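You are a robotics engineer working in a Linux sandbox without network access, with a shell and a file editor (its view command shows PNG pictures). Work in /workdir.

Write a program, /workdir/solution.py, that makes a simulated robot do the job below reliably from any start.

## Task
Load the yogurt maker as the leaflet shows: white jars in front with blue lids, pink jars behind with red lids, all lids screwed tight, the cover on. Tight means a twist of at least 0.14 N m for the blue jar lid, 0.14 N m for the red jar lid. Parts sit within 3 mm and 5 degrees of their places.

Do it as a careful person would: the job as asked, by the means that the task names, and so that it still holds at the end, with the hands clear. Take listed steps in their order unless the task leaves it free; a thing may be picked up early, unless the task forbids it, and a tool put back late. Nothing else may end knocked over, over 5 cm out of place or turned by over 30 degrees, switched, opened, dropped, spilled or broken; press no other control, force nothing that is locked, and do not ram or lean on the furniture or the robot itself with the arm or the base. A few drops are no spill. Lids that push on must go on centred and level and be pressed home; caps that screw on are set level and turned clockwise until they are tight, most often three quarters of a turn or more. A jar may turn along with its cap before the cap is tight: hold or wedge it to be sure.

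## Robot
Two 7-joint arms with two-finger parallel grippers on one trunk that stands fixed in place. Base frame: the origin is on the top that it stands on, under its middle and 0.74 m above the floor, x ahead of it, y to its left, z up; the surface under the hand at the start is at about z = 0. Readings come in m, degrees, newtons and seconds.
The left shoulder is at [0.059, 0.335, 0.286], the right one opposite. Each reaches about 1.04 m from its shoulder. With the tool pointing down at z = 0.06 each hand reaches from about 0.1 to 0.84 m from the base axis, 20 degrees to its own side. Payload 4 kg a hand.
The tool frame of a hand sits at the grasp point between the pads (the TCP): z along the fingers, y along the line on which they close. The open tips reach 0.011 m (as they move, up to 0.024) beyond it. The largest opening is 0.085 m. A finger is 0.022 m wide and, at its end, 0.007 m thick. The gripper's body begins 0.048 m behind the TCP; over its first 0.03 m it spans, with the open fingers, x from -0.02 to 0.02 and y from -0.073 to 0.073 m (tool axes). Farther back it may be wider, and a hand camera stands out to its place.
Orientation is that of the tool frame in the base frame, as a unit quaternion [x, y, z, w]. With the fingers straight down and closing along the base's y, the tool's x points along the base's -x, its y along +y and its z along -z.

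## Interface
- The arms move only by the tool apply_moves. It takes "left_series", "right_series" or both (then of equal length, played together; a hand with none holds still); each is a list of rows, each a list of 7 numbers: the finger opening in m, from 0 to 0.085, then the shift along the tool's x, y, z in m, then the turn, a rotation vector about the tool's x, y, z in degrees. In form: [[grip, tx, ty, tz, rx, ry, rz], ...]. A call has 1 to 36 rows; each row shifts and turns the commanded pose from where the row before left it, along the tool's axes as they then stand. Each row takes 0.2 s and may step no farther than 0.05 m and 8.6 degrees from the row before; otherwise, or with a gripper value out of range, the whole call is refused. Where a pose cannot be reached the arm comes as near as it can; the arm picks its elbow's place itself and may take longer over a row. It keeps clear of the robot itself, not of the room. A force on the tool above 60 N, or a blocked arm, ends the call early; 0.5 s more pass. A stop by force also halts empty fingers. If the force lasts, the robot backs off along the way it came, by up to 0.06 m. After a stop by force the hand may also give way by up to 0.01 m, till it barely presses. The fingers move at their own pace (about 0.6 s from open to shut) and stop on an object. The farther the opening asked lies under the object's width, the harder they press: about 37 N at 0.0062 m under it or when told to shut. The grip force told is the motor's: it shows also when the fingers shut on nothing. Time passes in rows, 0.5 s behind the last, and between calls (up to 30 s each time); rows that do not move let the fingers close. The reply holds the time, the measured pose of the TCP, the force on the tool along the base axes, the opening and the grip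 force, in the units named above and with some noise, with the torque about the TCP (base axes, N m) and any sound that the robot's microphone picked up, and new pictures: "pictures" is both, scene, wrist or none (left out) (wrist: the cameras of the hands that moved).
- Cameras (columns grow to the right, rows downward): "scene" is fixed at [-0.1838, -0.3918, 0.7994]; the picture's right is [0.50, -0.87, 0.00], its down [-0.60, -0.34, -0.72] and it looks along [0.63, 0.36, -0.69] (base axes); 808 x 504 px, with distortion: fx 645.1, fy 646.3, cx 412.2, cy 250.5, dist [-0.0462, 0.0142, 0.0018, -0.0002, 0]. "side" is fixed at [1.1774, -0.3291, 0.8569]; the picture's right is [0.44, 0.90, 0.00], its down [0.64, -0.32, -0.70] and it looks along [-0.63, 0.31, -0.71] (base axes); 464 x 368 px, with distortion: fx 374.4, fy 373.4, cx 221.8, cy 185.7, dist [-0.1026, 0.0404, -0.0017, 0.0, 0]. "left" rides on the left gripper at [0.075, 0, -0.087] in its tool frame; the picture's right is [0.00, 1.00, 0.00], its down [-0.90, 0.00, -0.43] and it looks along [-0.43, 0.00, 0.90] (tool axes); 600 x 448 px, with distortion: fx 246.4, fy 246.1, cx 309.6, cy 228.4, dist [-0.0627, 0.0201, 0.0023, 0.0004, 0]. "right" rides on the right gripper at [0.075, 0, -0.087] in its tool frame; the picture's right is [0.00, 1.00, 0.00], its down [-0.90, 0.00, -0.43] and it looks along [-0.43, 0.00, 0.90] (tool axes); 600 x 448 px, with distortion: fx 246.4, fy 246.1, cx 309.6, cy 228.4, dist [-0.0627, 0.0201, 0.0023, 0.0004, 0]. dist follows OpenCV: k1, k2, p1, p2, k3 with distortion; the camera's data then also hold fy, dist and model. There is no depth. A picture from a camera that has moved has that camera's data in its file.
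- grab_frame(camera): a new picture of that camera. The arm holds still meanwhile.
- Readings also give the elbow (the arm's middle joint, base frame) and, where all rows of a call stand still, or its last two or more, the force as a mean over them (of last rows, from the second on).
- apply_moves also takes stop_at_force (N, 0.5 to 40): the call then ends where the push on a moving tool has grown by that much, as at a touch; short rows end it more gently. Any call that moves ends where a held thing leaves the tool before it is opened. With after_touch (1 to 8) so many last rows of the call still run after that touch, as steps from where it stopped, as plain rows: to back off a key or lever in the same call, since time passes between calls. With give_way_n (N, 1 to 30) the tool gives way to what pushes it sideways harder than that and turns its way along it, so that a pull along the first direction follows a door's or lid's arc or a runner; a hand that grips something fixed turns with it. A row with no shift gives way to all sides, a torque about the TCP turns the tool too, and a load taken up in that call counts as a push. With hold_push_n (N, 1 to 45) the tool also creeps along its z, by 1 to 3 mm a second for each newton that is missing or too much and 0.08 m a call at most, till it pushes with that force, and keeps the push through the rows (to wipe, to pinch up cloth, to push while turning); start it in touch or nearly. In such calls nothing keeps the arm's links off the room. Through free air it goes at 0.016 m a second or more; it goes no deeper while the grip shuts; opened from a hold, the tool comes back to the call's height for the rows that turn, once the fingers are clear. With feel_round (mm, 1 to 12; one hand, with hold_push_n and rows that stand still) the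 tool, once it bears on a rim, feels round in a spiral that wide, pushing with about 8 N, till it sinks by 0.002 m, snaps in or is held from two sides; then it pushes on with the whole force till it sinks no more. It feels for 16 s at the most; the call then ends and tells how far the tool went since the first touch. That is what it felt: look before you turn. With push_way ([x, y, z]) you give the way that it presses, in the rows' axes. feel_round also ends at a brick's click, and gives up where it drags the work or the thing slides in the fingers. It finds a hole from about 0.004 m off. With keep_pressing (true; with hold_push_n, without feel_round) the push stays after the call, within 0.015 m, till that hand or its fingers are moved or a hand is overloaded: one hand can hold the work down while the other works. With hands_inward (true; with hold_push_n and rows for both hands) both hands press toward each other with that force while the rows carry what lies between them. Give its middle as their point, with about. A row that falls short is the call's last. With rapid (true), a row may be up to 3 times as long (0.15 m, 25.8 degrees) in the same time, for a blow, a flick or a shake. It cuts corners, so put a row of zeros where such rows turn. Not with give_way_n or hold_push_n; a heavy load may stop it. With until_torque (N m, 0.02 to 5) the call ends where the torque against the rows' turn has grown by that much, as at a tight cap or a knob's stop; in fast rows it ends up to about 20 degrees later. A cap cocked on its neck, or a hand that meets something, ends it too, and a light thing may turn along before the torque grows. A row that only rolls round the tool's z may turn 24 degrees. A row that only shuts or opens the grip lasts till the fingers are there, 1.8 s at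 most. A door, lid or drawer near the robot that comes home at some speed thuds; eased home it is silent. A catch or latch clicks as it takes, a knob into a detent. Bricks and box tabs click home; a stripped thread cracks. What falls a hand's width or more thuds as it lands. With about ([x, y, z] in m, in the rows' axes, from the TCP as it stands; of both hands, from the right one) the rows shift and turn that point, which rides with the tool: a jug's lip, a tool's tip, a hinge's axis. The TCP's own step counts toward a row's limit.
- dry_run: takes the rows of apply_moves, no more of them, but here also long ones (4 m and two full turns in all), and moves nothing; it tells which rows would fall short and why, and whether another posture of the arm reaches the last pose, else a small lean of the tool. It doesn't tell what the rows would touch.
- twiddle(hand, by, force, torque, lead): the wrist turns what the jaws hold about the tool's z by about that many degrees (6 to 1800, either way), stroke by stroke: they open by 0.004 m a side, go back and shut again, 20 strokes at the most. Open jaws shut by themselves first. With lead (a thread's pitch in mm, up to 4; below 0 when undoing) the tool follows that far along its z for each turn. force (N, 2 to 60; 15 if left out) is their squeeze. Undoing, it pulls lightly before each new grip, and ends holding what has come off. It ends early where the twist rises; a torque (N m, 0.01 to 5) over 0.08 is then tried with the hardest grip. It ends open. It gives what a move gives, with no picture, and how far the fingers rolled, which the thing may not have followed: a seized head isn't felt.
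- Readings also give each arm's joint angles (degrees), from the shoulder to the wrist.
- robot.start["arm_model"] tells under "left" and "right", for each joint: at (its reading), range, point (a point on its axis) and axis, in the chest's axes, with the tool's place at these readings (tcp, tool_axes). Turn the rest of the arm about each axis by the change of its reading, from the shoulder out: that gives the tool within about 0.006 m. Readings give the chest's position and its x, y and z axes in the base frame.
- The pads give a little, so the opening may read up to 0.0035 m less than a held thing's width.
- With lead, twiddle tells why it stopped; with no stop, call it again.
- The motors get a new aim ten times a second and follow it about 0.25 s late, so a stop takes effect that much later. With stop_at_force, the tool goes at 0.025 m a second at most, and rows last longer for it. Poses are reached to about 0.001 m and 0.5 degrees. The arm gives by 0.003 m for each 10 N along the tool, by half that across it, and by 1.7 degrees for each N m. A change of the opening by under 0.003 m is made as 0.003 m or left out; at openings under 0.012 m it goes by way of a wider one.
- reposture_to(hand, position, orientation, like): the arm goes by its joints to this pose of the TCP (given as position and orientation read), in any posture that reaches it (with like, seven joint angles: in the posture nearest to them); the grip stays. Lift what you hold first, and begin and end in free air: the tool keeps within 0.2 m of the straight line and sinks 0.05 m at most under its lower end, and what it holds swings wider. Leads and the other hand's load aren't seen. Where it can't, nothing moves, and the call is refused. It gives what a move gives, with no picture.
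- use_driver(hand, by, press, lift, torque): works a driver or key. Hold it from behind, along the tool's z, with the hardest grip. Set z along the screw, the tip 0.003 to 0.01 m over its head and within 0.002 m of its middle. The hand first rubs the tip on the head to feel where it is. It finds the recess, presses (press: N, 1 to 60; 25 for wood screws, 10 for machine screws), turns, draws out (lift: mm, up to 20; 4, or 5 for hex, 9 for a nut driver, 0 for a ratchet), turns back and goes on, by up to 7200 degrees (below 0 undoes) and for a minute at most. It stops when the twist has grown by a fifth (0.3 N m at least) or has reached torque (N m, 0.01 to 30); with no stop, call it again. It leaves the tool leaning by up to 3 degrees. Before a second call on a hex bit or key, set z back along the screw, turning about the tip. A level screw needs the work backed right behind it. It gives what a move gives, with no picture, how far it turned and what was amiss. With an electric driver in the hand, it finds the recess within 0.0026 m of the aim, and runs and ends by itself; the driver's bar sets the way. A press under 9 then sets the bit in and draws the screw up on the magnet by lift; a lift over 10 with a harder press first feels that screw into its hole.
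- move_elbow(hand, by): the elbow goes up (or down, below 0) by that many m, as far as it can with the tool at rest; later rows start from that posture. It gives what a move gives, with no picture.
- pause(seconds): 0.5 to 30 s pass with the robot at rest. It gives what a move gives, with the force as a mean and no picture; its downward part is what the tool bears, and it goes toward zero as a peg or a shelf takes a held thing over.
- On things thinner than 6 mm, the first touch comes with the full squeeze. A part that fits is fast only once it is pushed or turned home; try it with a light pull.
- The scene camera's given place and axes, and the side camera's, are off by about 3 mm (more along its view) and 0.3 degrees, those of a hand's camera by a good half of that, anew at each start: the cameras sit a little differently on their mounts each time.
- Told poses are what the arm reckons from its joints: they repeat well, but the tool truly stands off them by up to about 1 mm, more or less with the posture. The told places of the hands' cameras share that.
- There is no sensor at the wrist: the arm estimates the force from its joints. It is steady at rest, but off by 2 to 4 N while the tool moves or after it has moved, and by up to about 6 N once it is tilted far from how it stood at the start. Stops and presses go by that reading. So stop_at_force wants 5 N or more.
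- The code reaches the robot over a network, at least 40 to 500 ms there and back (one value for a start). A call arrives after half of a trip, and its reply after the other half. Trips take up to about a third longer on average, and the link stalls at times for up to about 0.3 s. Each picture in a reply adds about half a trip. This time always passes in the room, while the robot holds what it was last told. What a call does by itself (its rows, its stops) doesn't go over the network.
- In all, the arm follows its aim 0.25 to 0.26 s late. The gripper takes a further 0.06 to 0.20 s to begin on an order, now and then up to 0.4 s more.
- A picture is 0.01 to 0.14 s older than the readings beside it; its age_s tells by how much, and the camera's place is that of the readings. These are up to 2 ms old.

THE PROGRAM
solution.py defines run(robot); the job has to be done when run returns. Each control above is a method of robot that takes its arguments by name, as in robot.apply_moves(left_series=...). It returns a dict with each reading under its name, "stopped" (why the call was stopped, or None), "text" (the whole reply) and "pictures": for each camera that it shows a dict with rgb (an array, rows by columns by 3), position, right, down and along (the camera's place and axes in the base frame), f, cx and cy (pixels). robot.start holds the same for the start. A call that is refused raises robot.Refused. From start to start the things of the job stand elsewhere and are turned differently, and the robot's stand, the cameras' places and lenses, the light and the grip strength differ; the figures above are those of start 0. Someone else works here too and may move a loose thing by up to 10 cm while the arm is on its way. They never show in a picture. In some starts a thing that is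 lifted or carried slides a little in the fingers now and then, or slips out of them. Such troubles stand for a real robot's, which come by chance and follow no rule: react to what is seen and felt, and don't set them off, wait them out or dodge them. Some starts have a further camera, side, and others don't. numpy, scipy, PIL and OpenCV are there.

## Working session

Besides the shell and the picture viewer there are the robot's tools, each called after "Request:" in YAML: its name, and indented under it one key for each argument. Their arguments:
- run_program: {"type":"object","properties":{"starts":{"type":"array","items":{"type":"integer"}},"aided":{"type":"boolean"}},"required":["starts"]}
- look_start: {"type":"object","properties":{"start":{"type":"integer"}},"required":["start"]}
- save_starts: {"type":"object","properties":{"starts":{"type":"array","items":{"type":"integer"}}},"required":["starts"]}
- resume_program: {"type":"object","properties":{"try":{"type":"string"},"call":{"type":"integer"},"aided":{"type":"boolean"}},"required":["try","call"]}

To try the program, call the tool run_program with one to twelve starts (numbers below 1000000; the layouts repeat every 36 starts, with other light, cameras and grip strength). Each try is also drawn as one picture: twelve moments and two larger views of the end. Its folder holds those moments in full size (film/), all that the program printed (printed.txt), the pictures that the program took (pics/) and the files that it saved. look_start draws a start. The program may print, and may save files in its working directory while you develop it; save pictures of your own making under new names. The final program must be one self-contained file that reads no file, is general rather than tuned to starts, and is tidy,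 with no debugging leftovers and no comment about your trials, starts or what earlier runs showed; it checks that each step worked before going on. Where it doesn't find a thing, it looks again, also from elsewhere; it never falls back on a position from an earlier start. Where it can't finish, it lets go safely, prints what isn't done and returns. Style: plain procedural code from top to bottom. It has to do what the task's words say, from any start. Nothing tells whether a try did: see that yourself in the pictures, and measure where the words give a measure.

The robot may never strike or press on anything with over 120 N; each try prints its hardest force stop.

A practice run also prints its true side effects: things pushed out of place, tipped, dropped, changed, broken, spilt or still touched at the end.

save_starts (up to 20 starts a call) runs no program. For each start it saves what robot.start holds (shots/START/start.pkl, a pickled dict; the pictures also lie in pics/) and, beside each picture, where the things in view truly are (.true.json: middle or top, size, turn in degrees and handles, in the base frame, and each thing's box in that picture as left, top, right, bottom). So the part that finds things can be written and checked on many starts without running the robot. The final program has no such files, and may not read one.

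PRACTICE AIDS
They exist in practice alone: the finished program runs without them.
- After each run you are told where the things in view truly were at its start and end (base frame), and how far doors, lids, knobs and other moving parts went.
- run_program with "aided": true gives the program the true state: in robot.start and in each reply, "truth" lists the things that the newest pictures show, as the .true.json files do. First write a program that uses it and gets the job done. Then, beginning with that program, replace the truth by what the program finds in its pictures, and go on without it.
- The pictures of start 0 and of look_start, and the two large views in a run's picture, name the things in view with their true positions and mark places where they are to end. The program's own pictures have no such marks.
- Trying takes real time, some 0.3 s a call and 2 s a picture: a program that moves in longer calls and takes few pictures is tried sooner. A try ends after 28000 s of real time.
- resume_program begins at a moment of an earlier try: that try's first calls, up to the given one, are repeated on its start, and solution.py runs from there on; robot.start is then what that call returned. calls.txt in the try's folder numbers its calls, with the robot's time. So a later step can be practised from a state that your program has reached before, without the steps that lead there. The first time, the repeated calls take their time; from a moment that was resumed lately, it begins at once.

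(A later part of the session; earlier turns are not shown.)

```bash
cd /workdir; ls; wc -l src/*.py; cat dev/build.sh; cat src/a_head.py src/b_motion.py
```

```text
dev
pics
runs
shots
solution.py
src
start0
   74 src/a_head.py
  472 src/b_motion.py
  262 src/c_see.py
  131 src/c_survey.py
   84 src/c_truth.py
  397 src/d_job.py
   11 src/force.py
   96 src/log.py
   16 src/probe1.py
   28 src/probe2.py
   27 src/probe3.py
 1598 total
#!/bin/bash
# build.sh [extra dev file]
cd /workdir
cat src/a_head.py src/b_motion.py src/c_see.py src/c_survey.py src/d_job.py > solution.py
for f in "$@"; do cat src/$f.py >> solution.py; done
python3 -c "import ast;ast.parse(open('/workdir/solution.py').read())"
"""Load the yogurt maker in the leaflet's order.

Pink jars go into the back row and get red lids, white jars go into the front row and get
blue lids, and the cover goes on last. Everything is found with the hand cameras.

A pose is [x, y, z, heading, pitch]: the TCP's place, the direction in which the hand's
camera stands out, and how far the fingers lean from straight down toward that direction.
Lengths are in metres and angles in degrees.
"""
import contextlib

import cv2
import numpy as np
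from scipy.spatial.transform import Rotation

HANDS = ("left", "right")
OTHER = {"left": "right", "right": "left"}

# The parts. A thing's place is the middle of its foot; the leaflet's is on its lower edge.
BASE_HALF = np.array([0.131, 0.093])
SIDES = np.array([[1, 0], [0, 1], [-1, 0], [0, -1]])
DECK_Z, RIM_Z, RIM_WIDTH = 0.048, 0.054, 0.0075
WELLS = np.array([[x, y] for y in (-0.038, 0.038) for x in (-0.076, 0.0, 0.076)])
WELL_RADIUS = 0.0296
COVER_HALF, COVER_HEIGHT = np.array([0.1225, 0.0845]), 0.056
HANDLE_HALF, HANDLE_TOP = np.array([0.030, 0.006]), 0.078
LEAFLET_LENGTH, LEAFLET_HEIGHT, LEAFLET_LEAN = 0.42, 0.265, 0.151
YOGURT_RADIUS, YOGURT_Z = 0.024, (0.006, 0.0495)
SCREWED_Z, TIGHT_TWIST = 0.074, 0.14
COUNTS = {"leaflet": 1, "base": 1, "cover": 1,
          "red lid": 3, "blue lid": 3, "pink jar": 3, "white jar": 3}

# The leaflet's steps, each with the wells that it is about.
FRONT_ROW, BACK_ROW = (0, 1, 2), (3, 4, 5)
STEPS = (("pink jar", BACK_ROW), ("red lid", BACK_ROW),
         ("white jar", FRONT_ROW), ("blue lid", FRONT_ROW), ("cover", (None,)))

# How each part is handled: its width and height, the opening on the way down and for letting
# go, the height of the fingertips over its foot, the height at which its foot is to rest, and
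# how much higher it may seem to be and yet be seated. A shallow seat also has the height of
# its rim, and the shift and turn with which the part lands squarely on that rim.
GRIPS = {
    "jar": dict(width=0.054, height=0.066, open=0.076, free=0.063, tips=0.035,
                rest=0.018, allowed=0.022),
    "lid": dict(width=0.055, height=0.014, open=0.074, free=0.064, tips=0.003,
                rest=0.077, allowed=0.0025, rim=0.0835, shift=0.0045, turn=0),
    "cover": dict(width=0.012, height=0.078, open=0.044, free=0.030, tips=0.060,
                  rest=0.046, allowed=0.0025, rim=RIM_Z, shift=0, turn=4),
}
PITCHES = (0, 15, 30, 45, 55, -15, -30)
QUARTER_TURN = np.linspace(-35, 55, 13)
CARRY_Z = 0.104
RUN_OPENING, RUN_PUSH, TIGHT_PUSH = 0.036, 16, 44
PARK = {"left": np.array([0.40, 0.31, 0.50, -4.0, 25.0]),
        "right": np.array([0.37, -0.48, 0.50, -25.0, 25.0])}
STAGING = {"left": np.array([0.42, 0.08]), "right": np.array([0.42, -0.2])}
SURVEY = {"left": [[0.30, 0.08, 0.40, -45.0, 0.0], [0.48, 0.08, 0.40, -25.0, 35.0]],
          "right": [[0.32, -0.25, 0.40, 10.0, 0.0], [0.45, -0.35, 0.40, -15.0, 35.0]]}
SURVEY_SHIFTS = ([0, 0, 0, 0, 0], [0.07, -0.07, -0.03, 25, 0], [-0.03, 0.03, 0.03, -25, 10])
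CAMERA_PLACE = [0.075, 0, -0.087]

# The colours of the parts, and the stretch of the top that is searched for them.
COLOURS = ("red", "blue", "pink", "white", "clear", "dark", "green")
CELL = 0.003
GRID = np.mgrid[-0.1:1.15:CELL, -0.8:0.55:CELL]

# What the program knows as it goes: the robot, its last reading, the things, what is held.
S = {}


class Trouble(Exception):
    """A step can't be finished."""


# ---------------------------------------------------------------- geometry

def spin(degrees, axis="z"):
    """Rotation matrices about one of the axes."""
    vector = np.multiply.outer(degrees, np.eye(3)["xyz".index(axis)])
    return Rotation.from_rotvec(vector, degrees=True).as_matrix()


def wrap(degrees, period=360.0):
    return (degrees + period / 2) % period - period / 2


def orientation(poses):
    return spin(poses[..., 3]) @ spin(-poses[..., 4], "y") @ np.diag([1.0, -1.0, -1.0])


def heading_of(axes):
    return np.degrees(np.arctan2(axes[..., 0, 1], -axes[..., 1, 1]))


def at_height(poses, z):
    moved = np.array(poses, float)
    moved[..., 2] = z
    return moved


def to_world(thing, points):
    return thing["place"] + np.asarray(points) @ spin(thing["yaw"]).T


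def shape_of(thing):
    return thing["kind"].split()[-1]


def found(kind):
    return [thing for thing in S["things"] if thing["kind"] == kind]


def behind_leaflet(points):
    """How far the points lie behind the leaflet's lower edge, toward the wall that it leans on."""
    depths = [(points - leaflet["place"]) @ spin(leaflet["yaw"])[:, 1] for leaflet in found("leaflet")]
    return sum(depths, 0 * points[..., 0])


def resting_spot(well, z):
    """A place in a well or, with none, over the base's middle, and the base's yaw."""
    middle = (0, 0) if well is None else WELLS[well]
    return dict(place=to_world(S["base"], [*middle, z]), yaw=S["base"]["yaw"])


def in_well(well):
    return [thing for thing in S["things"] if well is not None and thing["well"] == well]


def tool_frame(hand):
    reading = S["reading"]
    return (np.array(reading[hand + "_position"]),
            Rotation.from_quat(reading[hand + "_orientation"]).as_matrix())


def pose_now(hand):
    position, axes = tool_frame(hand)
    return np.r_[position, heading_of(axes), np.degrees(np.arctan2(axes[2, 0], -axes[2, 2]))]


def joints_now(hand):
    return np.array(S["reading"][hand + "_joint angles"], float)


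def tip_reach(opening):
    """How far the fingertips stand beyond the TCP."""
    return np.interp(opening, [0.012, 0.03, 0.055, 0.07, 0.085],
                     [0.0248, 0.0239, 0.0206, 0.0168, 0.0114])


# ---------------------------------------------------------------- the arms

def read_arm(start, hand):
    """The arm's model in the base frame; its points end with the TCP."""
    model, chest = start["arm_model"][hand], np.array(start["chest axes"])
    axes = np.array(model["axis"]) @ chest
    axes /= np.linalg.norm(axes, axis=1, keepdims=True)
    points = np.array(model["point"] + [model["tcp"]]) @ chest + start["chest position"]
    return dict(at=np.array(model["at"]), range=np.array(model["range"]), axes=axes,
                cross=np.cross(np.eye(3), axes[:, None]), points=points,
                tool=(np.array(model["tool_axes"]) @ chest).T, shoulder=points[1],
                links=np.linalg.norm(np.diff(points[1::2], axis=0), axis=1))


def forward(hand, joints):
    """The joints' points with the TCP, the joints' axes, and the tool's axes."""
    arm = S["arms"][hand]
    angles = np.radians(joints - arm["at"])[..., None, None]
    steps = (np.eye(3) + np.sin(angles) * arm["cross"]
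             + (1 - np.cos(angles)) * (arm["cross"] @ arm["cross"]))
    turn = np.broadcast_to(np.eye(3), joints.shape[:-1] + (3, 3))
    points, axes = [turn @ arm["points"][0]], []
    for i in range(7):
        axes.append(turn @ arm["axes"][i])
        turn = turn @ steps[..., i, :, :]
        points.append(points[-1] + turn @ (arm["points"][i + 1] - arm["points"][i]))
    return np.stack(points, -2), np.stack(axes, -2), turn @ arm["tool"]


def wrist_offset(hand, poses):
    """The wrist's place as seen from the shoulder."""
    arm = S["arms"][hand]
    return poses[..., :3] - arm["links"][2] * orientation(poses)[..., 2] - arm["shoulder"]


def elbow_up(hand, poses):
    """Joint angles that reach the poses with the elbow straight up."""
    upper, fore, _ = S["arms"][hand]["links"]
    x, y, z = np.moveaxis(wrist_offset(hand, poses), -1, 0)
    span = np.sqrt(x * x + y * y + z * z)
    bend = np.arccos(np.clip((span ** 2 - upper ** 2 - fore ** 2) / (2 * upper * fore), -1, 1))
    lean = np.arccos(z / span) - np.arctan2(fore * np.sin(bend), upper + fore * np.cos(bend))
    swing, lean, bend = np.degrees([np.arctan2(y, x), lean, bend])
    _, axes, tool = forward(hand, np.zeros(7))
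    forearm = spin(swing) @ spin(lean + bend, "y")
    rest = np.swapaxes(forearm, -1, -2) @ orientation(poses) @ tool.T
    side = np.where(rest[..., 0, 2] < 0, -1, 1)
    wrist = np.degrees([np.arctan2(side * rest[..., 1, 2], side * rest[..., 0, 2]),
                        side * np.arccos(np.clip(rest[..., 2, 2], -1, 1)),
                        np.arctan2(side * rest[..., 2, 1], -side * rest[..., 2, 0])])
    senses = np.sign(axes[:, 1] + axes[:, 2])
    return np.stack([swing, lean, 0 * swing, bend, *wrist], -1) * senses


def track(hand, joints, poses):
    """The joint angles with which the arm will follow the poses."""
    followed = []
    for position, wanted in zip(poses[:, :3], orientation(poses)):
        for _ in range(2):
            points, axes, tool = forward(hand, joints)
            error = np.r_[position - points[-1], np.cross(tool.T, wanted.T).sum(0) / 2]
            rates = np.hstack([np.cross(axes, points[-1] - points[:-1]), axes])
            step = rates @ np.linalg.solve(rates.T @ rates + 1e-5 * np.eye(6), error)
            joints = joints + np.degrees(step)
        followed.append(joints)
    return np.array(followed)


def joint_room(hand, joints):
    """Degrees left to the nearest limit; a stretched elbow counts as one."""
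    low, high = S["arms"][hand]["range"].T
    room = np.minimum(joints - low, high - joints).min(-1)
    return np.minimum(room, joints[..., 3] - 8)


# ---------------------------------------------------------------- keeping clear

def hand_boxes(opening):
    """Boxes (low and high corner, tool frame) round the fingers, the body and the camera."""
    tip, inner = tip_reach(opening), opening / 2
    finger = np.array([
        [[-0.011, inner, tip - 0.006], [0.011, inner + 0.007, tip]],
        [[-0.0135, inner, tip - 0.038], [0.0135, inner + 0.014, tip - 0.006]],
        [[-0.02, inner, -0.088], [0.02, min(inner + 0.036, 0.075), tip - 0.038]]])
    body = [[[-0.02, -0.06, -0.095], [0.02, 0.06, -0.048]],
            [[-0.058, -0.02, -0.125], [-0.03, 0.02, -0.083]],
            [[0.062, -0.015, -0.118], [0.10, 0.015, -0.083]],
            [[0.04, -0.047, -0.175], [0.075, 0.047, -0.14]]]
    return np.concatenate([finger, finger * [1, -1, 1], body])


def box_edges(low, high, spacing):
    """Points along the edges of a box."""
    counts = np.ceil(np.abs(np.subtract(high, low)) / spacing).astype(int) + 1
    shares = np.stack(np.meshgrid(*[np.linspace(0, 1, n) for n in counts]), -1).reshape(-1, 3)
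    return low + shares[(shares % 1 == 0).sum(1) >= 2] * np.subtract(high, low)


def circle(radius, z, count):
    angles = np.linspace(0, 2 * np.pi, count, endpoint=False)
    return np.c_[radius * np.cos(angles), radius * np.sin(angles), np.full(count, z)]


def body_points(shape):
    """Points round the foot and the top of a part."""
    if shape == "base":
        return box_edges(np.r_[-BASE_HALF, 0], np.r_[BASE_HALF, RIM_Z], 0.05)
    if shape == "cover":
        return box_edges(np.r_[-COVER_HALF, 0], np.r_[COVER_HALF, COVER_HEIGHT], 0.025)
    grip = GRIPS[shape]
    return np.vstack([circle(grip["width"] / 2, z, 16) for z in (0, grip["height"])])


def load_points(hand):
    """Points round what the hand holds, in the tool frame, allowing for it to slide down."""
    held = S["held"]
    if held is None or held["hand"] != hand:
        return np.zeros((0, 3))
    points = body_points(shape_of(held["thing"]))
    points[points[:, 2] == 0, 2] = -0.01
    return held["offset"] + points @ held["axes"].T


def prism(middle, half, radius=0.0, axes=np.eye(3), margin=0.0):
    """An obstacle: a box whose cross-section is grown by a radius."""
    return np.r_[middle, half, radius, margin, axes.ravel()]


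def rod(start, end, radius, margin=0.015):
    along = np.subtract(end, start)
    axes = Rotation.align_vectors([along], [[0, 0, 1]])[0].as_matrix()
    half = [0, 0, np.linalg.norm(along) / 2 + radius]
    return prism(start + along / 2, half, radius, axes, margin)


def thing_prisms(thing):
    shape, axes = shape_of(thing), spin(thing["yaw"])
    if shape == "leaflet":
        slope = axes @ spin(-np.degrees(np.arctan2(LEAFLET_LEAN, LEAFLET_HEIGHT)), "x")
        half = np.array([LEAFLET_LENGTH / 2, 0.05, np.hypot(LEAFLET_LEAN, LEAFLET_HEIGHT) / 2])
        return [prism(thing["place"] + slope @ (half * [0, 1, 1]), half, 0, slope, 0.015)]
    if shape == "base":
        rims = [prism(to_world(thing, [*(side * (BASE_HALF - RIM_WIDTH / 2)), 0]),
                      [*np.where(side, RIM_WIDTH / 2, BASE_HALF), RIM_Z], 0, axes)
                for side in SIDES]
        return [prism(thing["place"], [*BASE_HALF, DECK_Z], 0, axes), *rims]
    if shape == "cover":
        return [prism(to_world(thing, [0, 0, top / 2]), [*half, top / 2], 0, axes)
                for half, top in ((COVER_HALF, COVER_HEIGHT), (HANDLE_HALF, HANDLE_TOP))]
    half = [0, 0, GRIPS[shape]["height"] / 2]
    return [prism(thing["place"] + half, half, GRIPS[shape]["width"] / 2)]


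def standing_prisms(skip=()):
    """The camera mast, the arms' columns, and the things that aren't skipped."""
    prisms = [prism([0, 0, 0], [0, 0, 0.09], 0.052, margin=0.01),
              prism([-0.02, 0, 0.1], [0.095, 0.028, 0.01], margin=0.01),
              rod([-0.005, 0, 0.11], [-0.19, 0, 0.85], 0.02)]
    prisms += [prism(arm["shoulder"] * [1, 1, 0], [0, 0, 0.33], 0.05, margin=0.015)
               for arm in S["arms"].values()]
    held = [S["held"]["thing"]] if S["held"] else []
    for thing in S["things"]:
        if not any(thing is skipped for skipped in [*skip, *held]):
            prisms += thing_prisms(thing)
    return prisms


def obstacles(hand, skip=(), ahead=False):
    """What stands about, and the other arm: in planning ahead parked, with a wider berth."""
    other = OTHER[hand]
    points, _, tool = forward(other, elbow_up(other, PARK[other]) if ahead else joints_now(other))
    berth = 0.03 if ahead else 0.012
    return standing_prisms(skip) + [
        rod(points[1], points[3], 0.06, berth), rod(points[3], points[5], 0.055, berth),
        rod(points[5], points[7] - 0.1 * tool[:, 2], 0.05, berth),
        prism(points[7] + tool @ [0.02, 0, -0.075], [0.08, 0.075, 0.1], 0, tool, berth)]


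def distances(points, row):
    """How far the points are from an obstacle, less its margin."""
    beyond = np.maximum(np.abs((points - row[:3]) @ row[8:].reshape(3, 3)) - row[3:6], 0)
    sideways = np.maximum(np.hypot(beyond[..., 0], beyond[..., 1]) - row[6], 0)
    return np.hypot(sideways, beyond[..., 2]) - row[7]


def gaps(hand, joints, poses, opening, prisms, loaded=True):
    """For each posture and obstacle, its distance from the arm, the hand and the hand's load.

    The hand is taken to be at the poses or, with none, where the joints put it.
    """
    chain, _, axes = forward(hand, joints)
    shoulder, elbow, wrist, tcp = np.moveaxis(chain[:, 1::2], 1, 0)
    if poses is not None:
        tcp, axes = poses[:, :3], orientation(poses)
    local = [box_edges(low, high, 0.016) for low, high in hand_boxes(opening)]
    local = np.vstack(local + [load_points(hand)] * loaded)
    points = tcp[:, None] + local @ np.swapaxes(axes, 1, 2)
    links = [np.linspace(shoulder, elbow, 9, axis=1)[:, 4:], np.linspace(elbow, wrist, 7, axis=1),
             np.linspace(wrist, tcp - 0.14 * axes[..., 2], 5, axis=1)]
    radii = np.r_[np.zeros(len(local)), [0.06] * 6, [0.052] * 7, [0.046] * 4]
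    points = np.concatenate([points] + links, 1)
    return np.array([(distances(points, row) - radii).min(1) for row in prisms]).T


def pose_costs(hand, poses, opening, prisms):
    """How awkward each pose is: near a limit or near a thing. Infinite where it can't be taken."""
    joints = elbow_up(hand, poses)
    room = joint_room(hand, joints)
    costs = np.full(len(poses), np.inf)
    able = np.flatnonzero(room > 4)
    if len(able):
        joints = joints[able]
        near = gaps(hand, joints, poses[able], opening, prisms, loaded=False)
        sideways = np.sin(np.radians(joints[:, 4:6])).prod(1)
        costs[able] = (4 * np.exp(-np.maximum(near, 0) / 0.005).sum(1)
                       + 4 * np.exp(-room[able] / 8) + (joints[:, 6] / 140) ** 2
                       + 4 * sideways ** 2 + np.where(near.min(1) < 0.002, np.inf, 0))
    return costs


# ---------------------------------------------------------------- moving

def note(reading):
    """Keep the newest reading, and let a held thing go along with its hand."""
    S["reading"] = reading
    if S["held"]:
        held = S["held"]
        position, axes = tool_frame(held["hand"])
        turned = axes @ held["axes"]
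        held["thing"]["place"] = position + axes @ held["offset"]
        held["thing"]["yaw"] = np.degrees(np.arctan2(turned[1, 0], turned[0, 0]))
    return reading


def play(hand, rows, **options):
    """Run rows of shifts and turns. Tells whether they ran to their end."""
    rows = [[S["opening"][hand], *map(float, row)] for row in rows]
    S["lag"][hand] = np.zeros(6)
    for first in range(0, len(rows), 36):
        series = {hand + "_series": rows[first:first + 36]}
        if note(S["robot"].apply_moves(**series, **options))["stopped"]:
            return False
    return True


def rows_through(hand, poses):
    """The rows that lead from where the tool stands through the poses."""
    position, axes = tool_frame(hand)
    positions = np.vstack([position, poses[:, :3]])
    frames = np.concatenate([[axes], orientation(poses)])
    back = np.swapaxes(frames[:-1], 1, 2)
    shifts = (back @ np.diff(positions, axis=0)[..., None])[..., 0]
    return np.hstack([shifts, Rotation.from_matrix(back @ frames[1:]).as_rotvec(degrees=True)])


def follow(hand, poses, **options):
    """Move through the poses. Rows count from the arm's last aim, which the tool lags behind."""
    rows = rows_through(hand, poses)
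    rows[0] -= S["lag"][hand]
    done = play(hand, rows, **options)
    lag = rows_through(hand, poses[-1:])[0]
    if done and np.linalg.norm(lag[:3]) < 0.002 and np.linalg.norm(lag[3:]) < 1:
        S["lag"][hand] = 0.7 * lag
    return done


def spaced(poses, step):
    """The same way in steps that fit a row, without its first pose."""
    moves = np.diff(poses, axis=0)
    lengths = np.maximum(np.linalg.norm(moves[:, :3], axis=1) / step,
                         np.hypot(moves[:, 3], moves[:, 4]) / 7.5)
    along = np.r_[0, np.cumsum(lengths + 1e-9)]
    marks = np.linspace(0, along[-1], int(np.ceil(along[-1])) + 1)[1:]
    return np.stack([np.interp(marks, along, column) for column in poses.T], 1)


def straight(hand, goal, step=0.03, **options):
    """A short move in a straight line."""
    start, goal = pose_now(hand), np.array(goal, float)
    goal[3] = start[3] + wrap(goal[3] - start[3])
    return follow(hand, spaced(np.array([start, goal]), step), **options)


def rise_to(hand, z):
    """Go straight up. Fingers that spring back from a push end a call early, so try again."""
    for _ in range(6):
        if straight(hand, at_height(pose_now(hand), z), 0.02):
            return
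    raise Trouble(f"the {hand} hand is stuck")


def set_opening(hand, opening):
    """Move the fingers and give the width that they come to."""
    if opening != S["opening"][hand]:
        S["opening"][hand] = opening
        play(hand, np.zeros((2, 6)))
    return S["reading"][hand + "_grip_width"]


def way_is_clear(hand, poses):
    """Whether the arm can follow the poses, coming no nearer to anything than it may."""
    reach = S["arms"][hand]["links"][:2].sum() - 0.003
    if np.linalg.norm(wrist_offset(hand, poses), axis=1).max() > reach:
        return False
    followed = np.vstack([joints_now(hand), track(hand, joints_now(hand), poses)])
    room = joint_room(hand, followed)
    if room.min() < min(3, room[0] - 0.5) or abs(followed[-1, 4]) > 100:
        return False
    # The elbow keeps in front of the wall, or near its shoulder.
    shoulder, elbow = behind_leaflet(forward(hand, followed)[0][:, [1, 3]]).T
    if elbow.max() > max(0.1, shoulder[0] + 0.055, elbow[0] + 0.01):
        return False
    near = gaps(hand, followed, np.vstack([pose_now(hand), poses]), S["opening"][hand],
                obstacles(hand))
    ends = np.minimum(near[0], np.maximum(near[-1], 0.003))
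    return bool((near >= np.minimum(0.004, ends - 0.002)).all())


def ways(hand, goal):
    """Ways to a pose, the plainest first: round the shoulder or straight, flat or arched."""
    start, goal = pose_now(hand), np.array(goal, float)
    shares = np.linspace(0, 1, 41)
    postures = np.linspace(joints_now(hand), elbow_up(hand, goal), len(shares))
    headings = np.unwrap(heading_of(forward(hand, postures)[2]), period=360)
    unwound = start[3] + headings[-1] - headings[0]
    goal[3] = unwound + wrap(goal[3] - unwound)
    line = np.linspace(start, goal, len(shares))
    wrist = wrist_offset(hand, line) @ [1, 1j, 0]
    bow = wrist[0] * (wrist[-1] / wrist[0]) ** shares - wrist
    arch = np.minimum(1, 5 * np.minimum(shares, 1 - shares))
    for rise in (0.0, 0.03, 0.08, 0.16, 0.25):
        for curve in (1.0, 0.0, 2.5, -2.0):
            way = line.copy()
            way[:, :3] += np.c_[curve * bow.real, curve * bow.imag, rise * arch]
            yield spaced(way, 0.03 if S["held"] else 0.04)


def go_by_joints(hand, goal):
    """Turn the joints to the goal's posture, if there is room for the tool to stray on the way."""
    postures = np.linspace(joints_now(hand), elbow_up(hand, goal), 15)
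    way = forward(hand, postures)[0][:, -1]
    stray = np.linalg.norm(way - np.linspace(way[0], way[-1], len(way)), axis=1)
    near = gaps(hand, postures, None, S["opening"][hand], obstacles(hand)).min(1)
    if (near < 0.015 + stray / 2).any() or joint_room(hand, postures[-1]) < 4:
        return False
    quaternion = Rotation.from_matrix(orientation(goal)).as_quat()
    S["lag"][hand] = np.zeros(6)
    with contextlib.suppress(S["robot"].Refused):
        note(S["robot"].reposture_to(hand=hand, position=goal[:3].tolist(),
                                     orientation=quaternion.tolist(), like=postures[-1].tolist()))
    return np.linalg.norm(pose_now(hand)[:3] - goal[:3]) < 0.015


def raise_elbow(hand, slack):
    """Bring the elbow back up if the upper arm has rolled by more than the slack."""
    if abs(joints_now(hand)[2]) > 35:
        S["lag"][hand] = np.zeros(6)
        note(S["robot"].move_elbow(hand=hand, by=0.4))
    if abs(joints_now(hand)[2]) > slack:
        go_by_joints(hand, pose_now(hand))


def go_direct(hand, goal):
    """Take the plainest clear way to a pose. Tells whether the hand got there."""
    for slack in (18, 4):
        raise_elbow(hand, slack)
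        for way in ways(hand, goal):
            if way_is_clear(hand, way):
                return follow(hand, way) and np.linalg.norm(pose_now(hand)[:3] - goal[:3]) < 0.015
    return False


def travel(hand, goal):
    """Go to a pose through free air, if need be by high stops. Tells whether it got there."""
    if go_direct(hand, goal):
        return True
    stop = pose_now(hand)
    stop[:2] += 0.2 * (STAGING[hand] - stop[:2])
    stop[2] = max(stop[2], 0.3)
    for stop in (stop, np.r_[STAGING[hand], 0.36, 0, goal[4]]):
        if not S["reading"]["stopped"] and go_direct(hand, stop) and go_direct(hand, goal):
            return True
    if S["held"] or S["reading"]["stopped"]:
        return False
    return go_by_joints(hand, PARK[hand]) and go_direct(hand, goal)


def park(hand):
    if np.linalg.norm(pose_now(hand)[:3] - PARK[hand][:3]) > 0.03 and not travel(hand, PARK[hand]):
        raise Trouble(f"the {hand} arm finds no way to its resting place")


def use_hand(hand):
    park(OTHER[hand])
    S["working"] = hand
```

```bash
cd /workdir; cat src/d_job.py
```

```text
# ---------------------------------------------------------------- picking and putting

def grasp_poses(shape, place, headings, pitch):
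    """Poses in which the fingers close on a thing that stands at the place."""
    grip, lean = GRIPS[shape], np.radians(pitch)
    rise = grip["tips"] + tip_reach(grip["width"]) * np.cos(lean) + 0.011 * abs(np.sin(lean))
    positions = place + spin(headings) @ [-0.01 * np.sin(lean), 0, rise]
    return np.c_[positions, headings, np.full(len(headings), pitch)]


def best_heading(hand, shape, spot, pitch, opening, prisms):
    """The cost and the heading of the best grasp at a spot, which has a place and a yaw."""
    headings = spot["yaw"] + np.arange(0, 360, 180 if shape == "cover" else 7.5)
    poses = grasp_poses(shape, spot["place"], headings, pitch)
    above = poses + [0, 0, CARRY_Z - spot["place"][2], 0, 0]
    costs = pose_costs(hand, poses, opening, prisms) + pose_costs(hand, above, opening, prisms)
    return costs.min(), headings[costs.argmin()]


def choose_grasp(thing, spot, skip):
    """The cost, hand, heading and pitch that suit both taking the thing and setting it down."""
    shape, best = shape_of(thing), (np.inf, None, None, None)
    grip = GRIPS[shape]
    for hand in HANDS:
        prisms = obstacles(hand, [thing, *skip], ahead=True)
        for pitch in PITCHES:
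            cost = abs(pitch) / 10 + (pitch < 0) + (hand != S["working"])
            if cost < best[0]:
                taking, heading = best_heading(hand, shape, thing, pitch, grip["open"], prisms)
                cost += taking
            if cost < best[0]:
                cost += best_heading(hand, shape, spot, pitch, grip["free"], prisms)[0]
            if cost < best[0]:
                best = (cost, hand, heading, pitch)
    return best


def holding(hand):
    """Whether something is still between the shut fingers; if not, it is given up as lost."""
    if S["held"] and S["reading"][hand + "_grip_width"] < 0.008:
        S["held"] = None
    return S["held"] is not None


def lower(hand, pose):
    """Go down to the pose gently. Tells whether the hand got there without a touch.

    The force reads noisy while the arm moves, so a touch counts only if it comes again.
    """
    return any(straight(hand, pose, 0.004, stop_at_force=6) for _ in range(2))


def shut_on(hand, grip):
    """Shut the fingers, and open them again unless they meet the part's width."""
    if abs(set_opening(hand, 0.0) - grip["width"]) < 0.004:
        return True
    set_opening(hand, grip["open"])
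    return False


def neighbours_stay(view, thing):
    """Whether no loose thing near this one is gone from its place."""
    return not any(fit([view], dict(other)) < 0.2 for other in S["things"]
                   if shape_of(other) in ("jar", "lid") and other["place"][2] == 0
                   and np.linalg.norm(other["place"] - thing["place"]) < 0.16)


def pick(hand, thing, heading, pitch, wary=False):
    """Take the thing, looking at it twice on the way down. Tells whether the hand has it."""
    shape = shape_of(thing)
    grip = GRIPS[shape]
    use_hand(hand)
    S["opening"][hand] = grip["open"]
    pose = grasp_poses(shape, thing["place"], [heading], pitch)[0]
    hover_z = pose[2] + CARRY_Z - thing["place"][2]
    if not travel(hand, at_height(pose, hover_z)):
        return False
    for height, share in ((grip["height"] - grip["tips"] + 0.008, 0.45), (0, 0.3)):
        view = look(hand)
        if not confirm([view], thing, share):
            break
        if wary and height and not neighbours_stay(view, thing):
            break
        if shape == "cover":
            heading += wrap(thing["yaw"] - heading, 180)
        pose = grasp_poses(shape, thing["place"], [heading], pitch)[0]
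        if not lower(hand, pose + [0, 0, height, 0, 0]):
            break
    else:
        if shut_on(hand, grip):
            position, axes = tool_frame(hand)
            S["held"] = dict(hand=hand, thing=thing, origin=dict(thing), pitch=pitch,
                             upturned=shape == "lid" and is_upturned(view, thing),
                             offset=axes.T @ (thing["place"] - position) * [1, 0, 1],
                             axes=axes.T @ spin(heading_of(axes)))
    rise_to(hand, hover_z)
    return holding(hand)


def placing_pose(spot, z):
    """The pose that brings the held thing's foot to this height over the spot."""
    held = S["held"]
    pose = np.r_[spot["place"][:2], z, held["heading"], held["pitch"]]
    if shape_of(held["thing"]) == "cover":
        pose[3] += wrap(spot["yaw"] - pose[3], 180)
    pose[:3] -= orientation(pose) @ held["offset"]
    return pose


def carry_over(spot, skip=()):
    """Bring the held thing over the spot. Tells whether it got there."""
    held = S["held"]
    hand, shape = held["hand"], shape_of(held["thing"])
    _, held["heading"] = best_heading(hand, shape, spot, held["pitch"], GRIPS[shape]["free"],
                                      obstacles(hand, skip))
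    return travel(hand, placing_pose(spot, CARRY_Z)) & holding(hand)


def touch_rim(spot):
    """Touch down on the rim round the seat, which shows how far the load slid in the fingers."""
    held = S["held"]
    hand, grip = held["hand"], GRIPS[shape_of(held["thing"])]
    pose = placing_pose(spot, grip["rim"] - 0.004)
    pose += np.r_[grip["shift"] * orientation(pose)[:, 1], grip["turn"], 0]
    straight(hand, at_height(pose, pose_now(hand)[2]))
    lower(hand, pose)
    if holding(hand):
        held["offset"] -= max(0, held["thing"]["place"][2] - grip["rim"]) * tool_frame(hand)[1][2]
        rise_to(hand, pose_now(hand)[2] + 0.005)


def set_down(spot, allowed):
    """Lower the held thing till it touches, and let go if that is within the allowed height.

    If it bears on a rim, the hand feels round for the seat. Tells whether it was felt to rest.
    """
    hand, thing, rest = S["held"]["hand"], S["held"]["thing"], spot["place"][2]
    hover, goal = placing_pose(spot, CARRY_Z), placing_pose(spot, rest - 0.006)
    straight(hand, at_height(goal, pose_now(hand)[2]))
    lower(hand, goal)
    if holding(hand) and thing["place"][2] > rest + allowed:
        down = -tool_frame(hand)[1][2]
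        play(hand, np.zeros((2, 6)), hold_push_n=8, feel_round=4, push_way=down.tolist())
    rests = holding(hand) and thing["place"][2] < rest + allowed
    if rests or not holding(hand):
        S["held"] = None
        thing.update(place=spot["place"], yaw=spot["yaw"])
        set_opening(hand, GRIPS[shape_of(thing)]["free"])
    rise_to(hand, hover[2])
    return rests


def put_back():
    """Set what is held down where it was taken from."""
    if S["held"] and holding(S["held"]["hand"]):
        origin = S["held"]["origin"]
        if carry_over(origin, in_well(origin["well"])):
            set_down(origin, 0.025)
        if S["held"]:
            raise Trouble(f"the {origin['kind']} can't be set down")


def see_base(hand, share=0.45):
    """Look at the base, and take its place anew. Tells whether it is still about where it was."""
    stays = confirm([look(hand)], S["base"], share)
    carry_along()
    return stays


def put(hand, thing, well):
    """Set the held thing down in its place, let go and look. Tells whether it is there."""
    grip = GRIPS[shape_of(thing)]
    if not carry_over(resting_spot(well, grip["rest"]), in_well(well)):
        return False
    for _ in range(4):
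        # Through the cover, less of the base's outline shows.
        if not see_base(hand, 0.3 if thing["kind"] == "cover" else 0.45):
            return False
        spot = resting_spot(well, grip["rest"])
        if "rim" in grip:
            touch_rim(spot)
        felt = holding(hand) and set_down(spot, grip["allowed"])
        if not S["held"]:
            return felt or confirm([look(hand)], thing)
    return False


def quarter_turn(place, z, heading, hold):
    """Poses that swing round a lid's middle at this height, held as by a grasp at that pitch."""
    tcp = grasp_poses("lid", [0, 0, -GRIPS["lid"]["height"] / 2], [0], hold)[0, :3]
    positions = place + [0, 0, z] + spin(heading) @ spin(hold - QUARTER_TURN, "y") @ tcp
    return np.c_[positions, np.full(len(positions), heading), QUARTER_TURN]


def turning_spot(lid):
    """A bare spot that the held lid can be brought to, with a hand and heading to turn it there."""
    holder, pitch, opening = S["held"]["hand"], S["held"]["pitch"], GRIPS["lid"]["open"]
    prisms = {hand: obstacles(hand, ahead=True) for hand in HANDS}
    best = (np.inf, None, None, None)
    for place in sorted(S["bare"], key=lambda place: np.linalg.norm(place - lid["place"])):
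        spot, arriving = dict(place=place, yaw=0.0), 5 * np.linalg.norm(place - lid["place"])
        if arriving < best[0]:
            arriving += best_heading(holder, "lid", spot, pitch, opening, prisms[holder])[0]
        for heading in range(0, 360, 15) if arriving < best[0] else ():
            low, high = (quarter_turn(place, z, heading, 0) for z in (0.005, CARRY_Z))
            poses = np.vstack([low, high[::-1]])
            for hand in HANDS:
                jerk = np.abs(np.diff(elbow_up(hand, poses), axis=0)).max()
                cost = arriving + (hand != holder) + (jerk / 10) ** 2
                if cost < best[0]:
                    cost += pose_costs(hand, poses, opening, prisms[hand]).max()
                if cost < best[0]:
                    best = (cost, spot, hand, heading)
    return best[1:]


def turn_over(lid):
    """Turn the held lid over on a free spot: onto its edge, and with a new hold onto its foot."""
    grip = GRIPS["lid"]
    spot, hand, heading = turning_spot(lid)
    if not (spot and carry_over(spot) and set_down(spot, 0.025)
            and pick(hand, lid, heading, QUARTER_TURN[0])):
        return
    place = S["held"]["origin"]["place"]
    S["held"] = None
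    on_edge = quarter_turn(place, grip["width"] / 2, heading, QUARTER_TURN[-1])[::-1]
    for hold, rest in ((QUARTER_TURN[0], grip["width"] / 2), (QUARTER_TURN[-1], grip["height"] / 2)):
        swing = quarter_turn(place, 0.045, heading, hold)
        if straight(hand, swing[0]) and follow(hand, swing[1:]):
            lower(hand, quarter_turn(place, rest - 0.004, heading, hold)[-1])
        set_opening(hand, grip["free"])
        if hold == QUARTER_TURN[-1] or not (follow(hand, on_edge) and shut_on(hand, grip)):
            break
    rise_to(hand, CARRY_Z + 0.02)


def bring(kind, well, askew=None):
    """Take a loose thing of this kind, or one that lies askew there, to its place."""
    grip = GRIPS[kind.split()[-1]]
    for attempt in range(8):
        spot = resting_spot(well, grip["rest"])
        loose = [askew] if askew else [thing for thing in found(kind) if thing["well"] is None]
        grasps = [choose_grasp(thing, spot, in_well(well)) for thing in loose]
        chosen = int(np.argmin([grasp[0] for grasp in grasps]))
        thing, (_, hand, heading, pitch) = loose[chosen], grasps[chosen]
        if hand is None:
            break
        if pick(hand, thing, heading, pitch, attempt == 0):
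            if S["held"]["upturned"]:
                turn_over(thing)
            elif put(hand, thing, well):
                thing.update(resting_spot(well, grip["rest"]), well=well)
                return thing
        put_back()
        survey()
    raise Trouble(f"no {kind} could be brought to its place")


# ---------------------------------------------------------------- screwing

def over_lid(hand, well, z):
    """The pose, with the last joint in mid range, that has the fingertips over a lid at z."""
    tips = GRIPS["lid"]["height"] + tip_reach(RUN_OPENING)
    pose = np.r_[resting_spot(well, z + tips)["place"], 0, 0]
    pose[3] = np.angle(wrist_offset(hand, pose) @ [1, 1j, 0], deg=True)
    return pose


def reach_lid(well):
    """Bring a hand over the lid in this well, and look at the base. Gives the hand."""
    for _ in range(3):
        choices = [(hand, over_lid(hand, well, z)) for hand in HANDS for z in (0.13, 0.10)]
        costs = [pose_costs(hand, pose[None], RUN_OPENING, obstacles(hand, ahead=True))[0]
                 + (hand != S["working"]) + 2 * (pose[2] < 0.15) for hand, pose in choices]
        for choice in np.argsort(costs)[:np.isfinite(costs).sum()]:
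            hand, pose = choices[choice]
            use_hand(hand)
            S["opening"][hand] = RUN_OPENING
            if travel(hand, pose):
                if see_base(hand):
                    return hand
                break
        survey()
    raise Trouble("a lid can't be reached")


def touch_lid(hand, middle, sweep):
    """Wind the wrist back and come down on the lid. Gives the height of the lid's foot."""
    start = middle + [0, 0, 0, sweep, 0]
    straight(hand, middle)
    straight(hand, start)
    lower(hand, start - [0, 0, 0.026, 0, 0])
    return pose_now(hand)[2] - tip_reach(S["opening"][hand]) - GRIPS["lid"]["height"]


def turn_lid(hand, degrees, push):
    """Press on the lid and roll the hand clockwise. Gives by how much the twist grew."""
    before = S["reading"][hand + "_torque"][2]
    count = int(np.ceil(degrees / 7.5))
    rows = np.vstack([np.zeros((4, 6)), np.tile([0, 0, 0, 0, 0, degrees / count], (count, 1))])
    play(hand, rows, hold_push_n=push)
    return S["reading"][hand + "_torque"][2] - before


def run_down(hand, middle):
    """Turn the lid with the fingertips on its top till it sinks no more.

    Gives the height of its foot before and after.
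    """
    sweep = next((sweep for sweep in (120, 80, 60) if all(
        way_is_clear(hand, spaced(np.array([middle, middle + [0, 0, 0, turn, 0]]), 0.04))
        for turn in (sweep, -sweep))), 45)
    heights = [touch_lid(hand, middle, sweep)]
    sinking = SCREWED_Z < heights[0] < GRIPS["lid"]["rest"] + 0.004
    while sinking:
        turn_lid(hand, 2 * sweep, RUN_PUSH)
        rise_to(hand, middle[2])
        heights.append(touch_lid(hand, middle, sweep))
        sinking = heights[-1] < heights[-2] - 0.0004
    rise_to(hand, middle[2])
    return heights[0], heights[-1]


def tighten(hand, middle):
    """Turn the lid on with shut fingers and a hard push, which also wedges the jar in its well.

    Gives the twist that the lid has taken, as a mean over several strokes.
    """
    set_opening(hand, 0.0)
    twists = []
    while len(twists) < 3 or (np.mean(twists) < TIGHT_TWIST and len(twists) < 10):
        touch_lid(hand, middle, 15)
        twists.append(turn_lid(hand, 30, TIGHT_PUSH))
        rise_to(hand, middle[2])
    return np.mean(twists)


def close_jar(kind, well):
    """Bring a lid to the jar in this well and screw it tight; if it won't, set it on anew."""
    lid = None
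    for _ in range(3):
        lid = bring(kind, well, lid)
        hand = reach_lid(well)
        middle = over_lid(hand, well, GRIPS["lid"]["rest"] + 0.012)
        straight(hand, middle)
        before, after = run_down(hand, middle)
        lid.update(resting_spot(well, after))
        twist = tighten(hand, middle) if after < min(before - 0.003, SCREWED_Z) else None
        rise_to(hand, middle[2] + 0.02)
        if twist is not None:
            if twist < TIGHT_TWIST:
                print(f"A {kind} is down on its jar, but its twist read only {twist:.2f} N m.")
            return
        if before < SCREWED_Z:
            lid["well"], lid = None, None
            survey()
    raise Trouble(f"a {kind} doesn't screw down")


# ---------------------------------------------------------------- the job

def withdraw():
    """Let go of what is held, where it stands on something, and take the hands away."""
    with contextlib.suppress(Trouble, S["robot"].Refused):
        put_back()
    with contextlib.suppress(Trouble, S["robot"].Refused):
        if S["held"]:
            hand, thing = S["held"]["hand"], S["held"]["thing"]
            lower(hand, pose_now(hand) - [0, 0, thing["place"][2] + 0.005, 0, 0])
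            S["held"] = None
            set_opening(hand, GRIPS[shape_of(thing)]["free"])
        for hand in HANDS:
            if pose_now(hand)[2] < 0.15:
                rise_to(hand, 0.15)
            if pose_now(hand)[2] < 0.3:
                travel(hand, PARK[hand])


def run(robot):
    S.clear()
    S.update(robot=robot, reading=robot.start, things=[], held=None, working=None,
             base=dict(yaw=0.0), arms={hand: read_arm(robot.start, hand) for hand in HANDS},
             opening={hand: 0.085 for hand in HANDS}, lag={hand: np.zeros(6) for hand in HANDS},
             mount={hand: np.zeros(6) for hand in HANDS})
    undone = [kind for kind, wells in STEPS for _ in wells]
    try:
        get_bearings()
        for kind, wells in STEPS:
            for well in sorted(wells, key=lambda well: -np.hypot(*resting_spot(well, 0)["place"][:2])):
                if kind.endswith("lid"):
                    close_jar(kind, well)
                else:
                    bring(kind, well)
                undone.remove(kind)
    except (Trouble, robot.Refused) as trouble:
        print(f"Stopped: {trouble}. Not done: {', '.join(undone)}.")
    withdraw()
```

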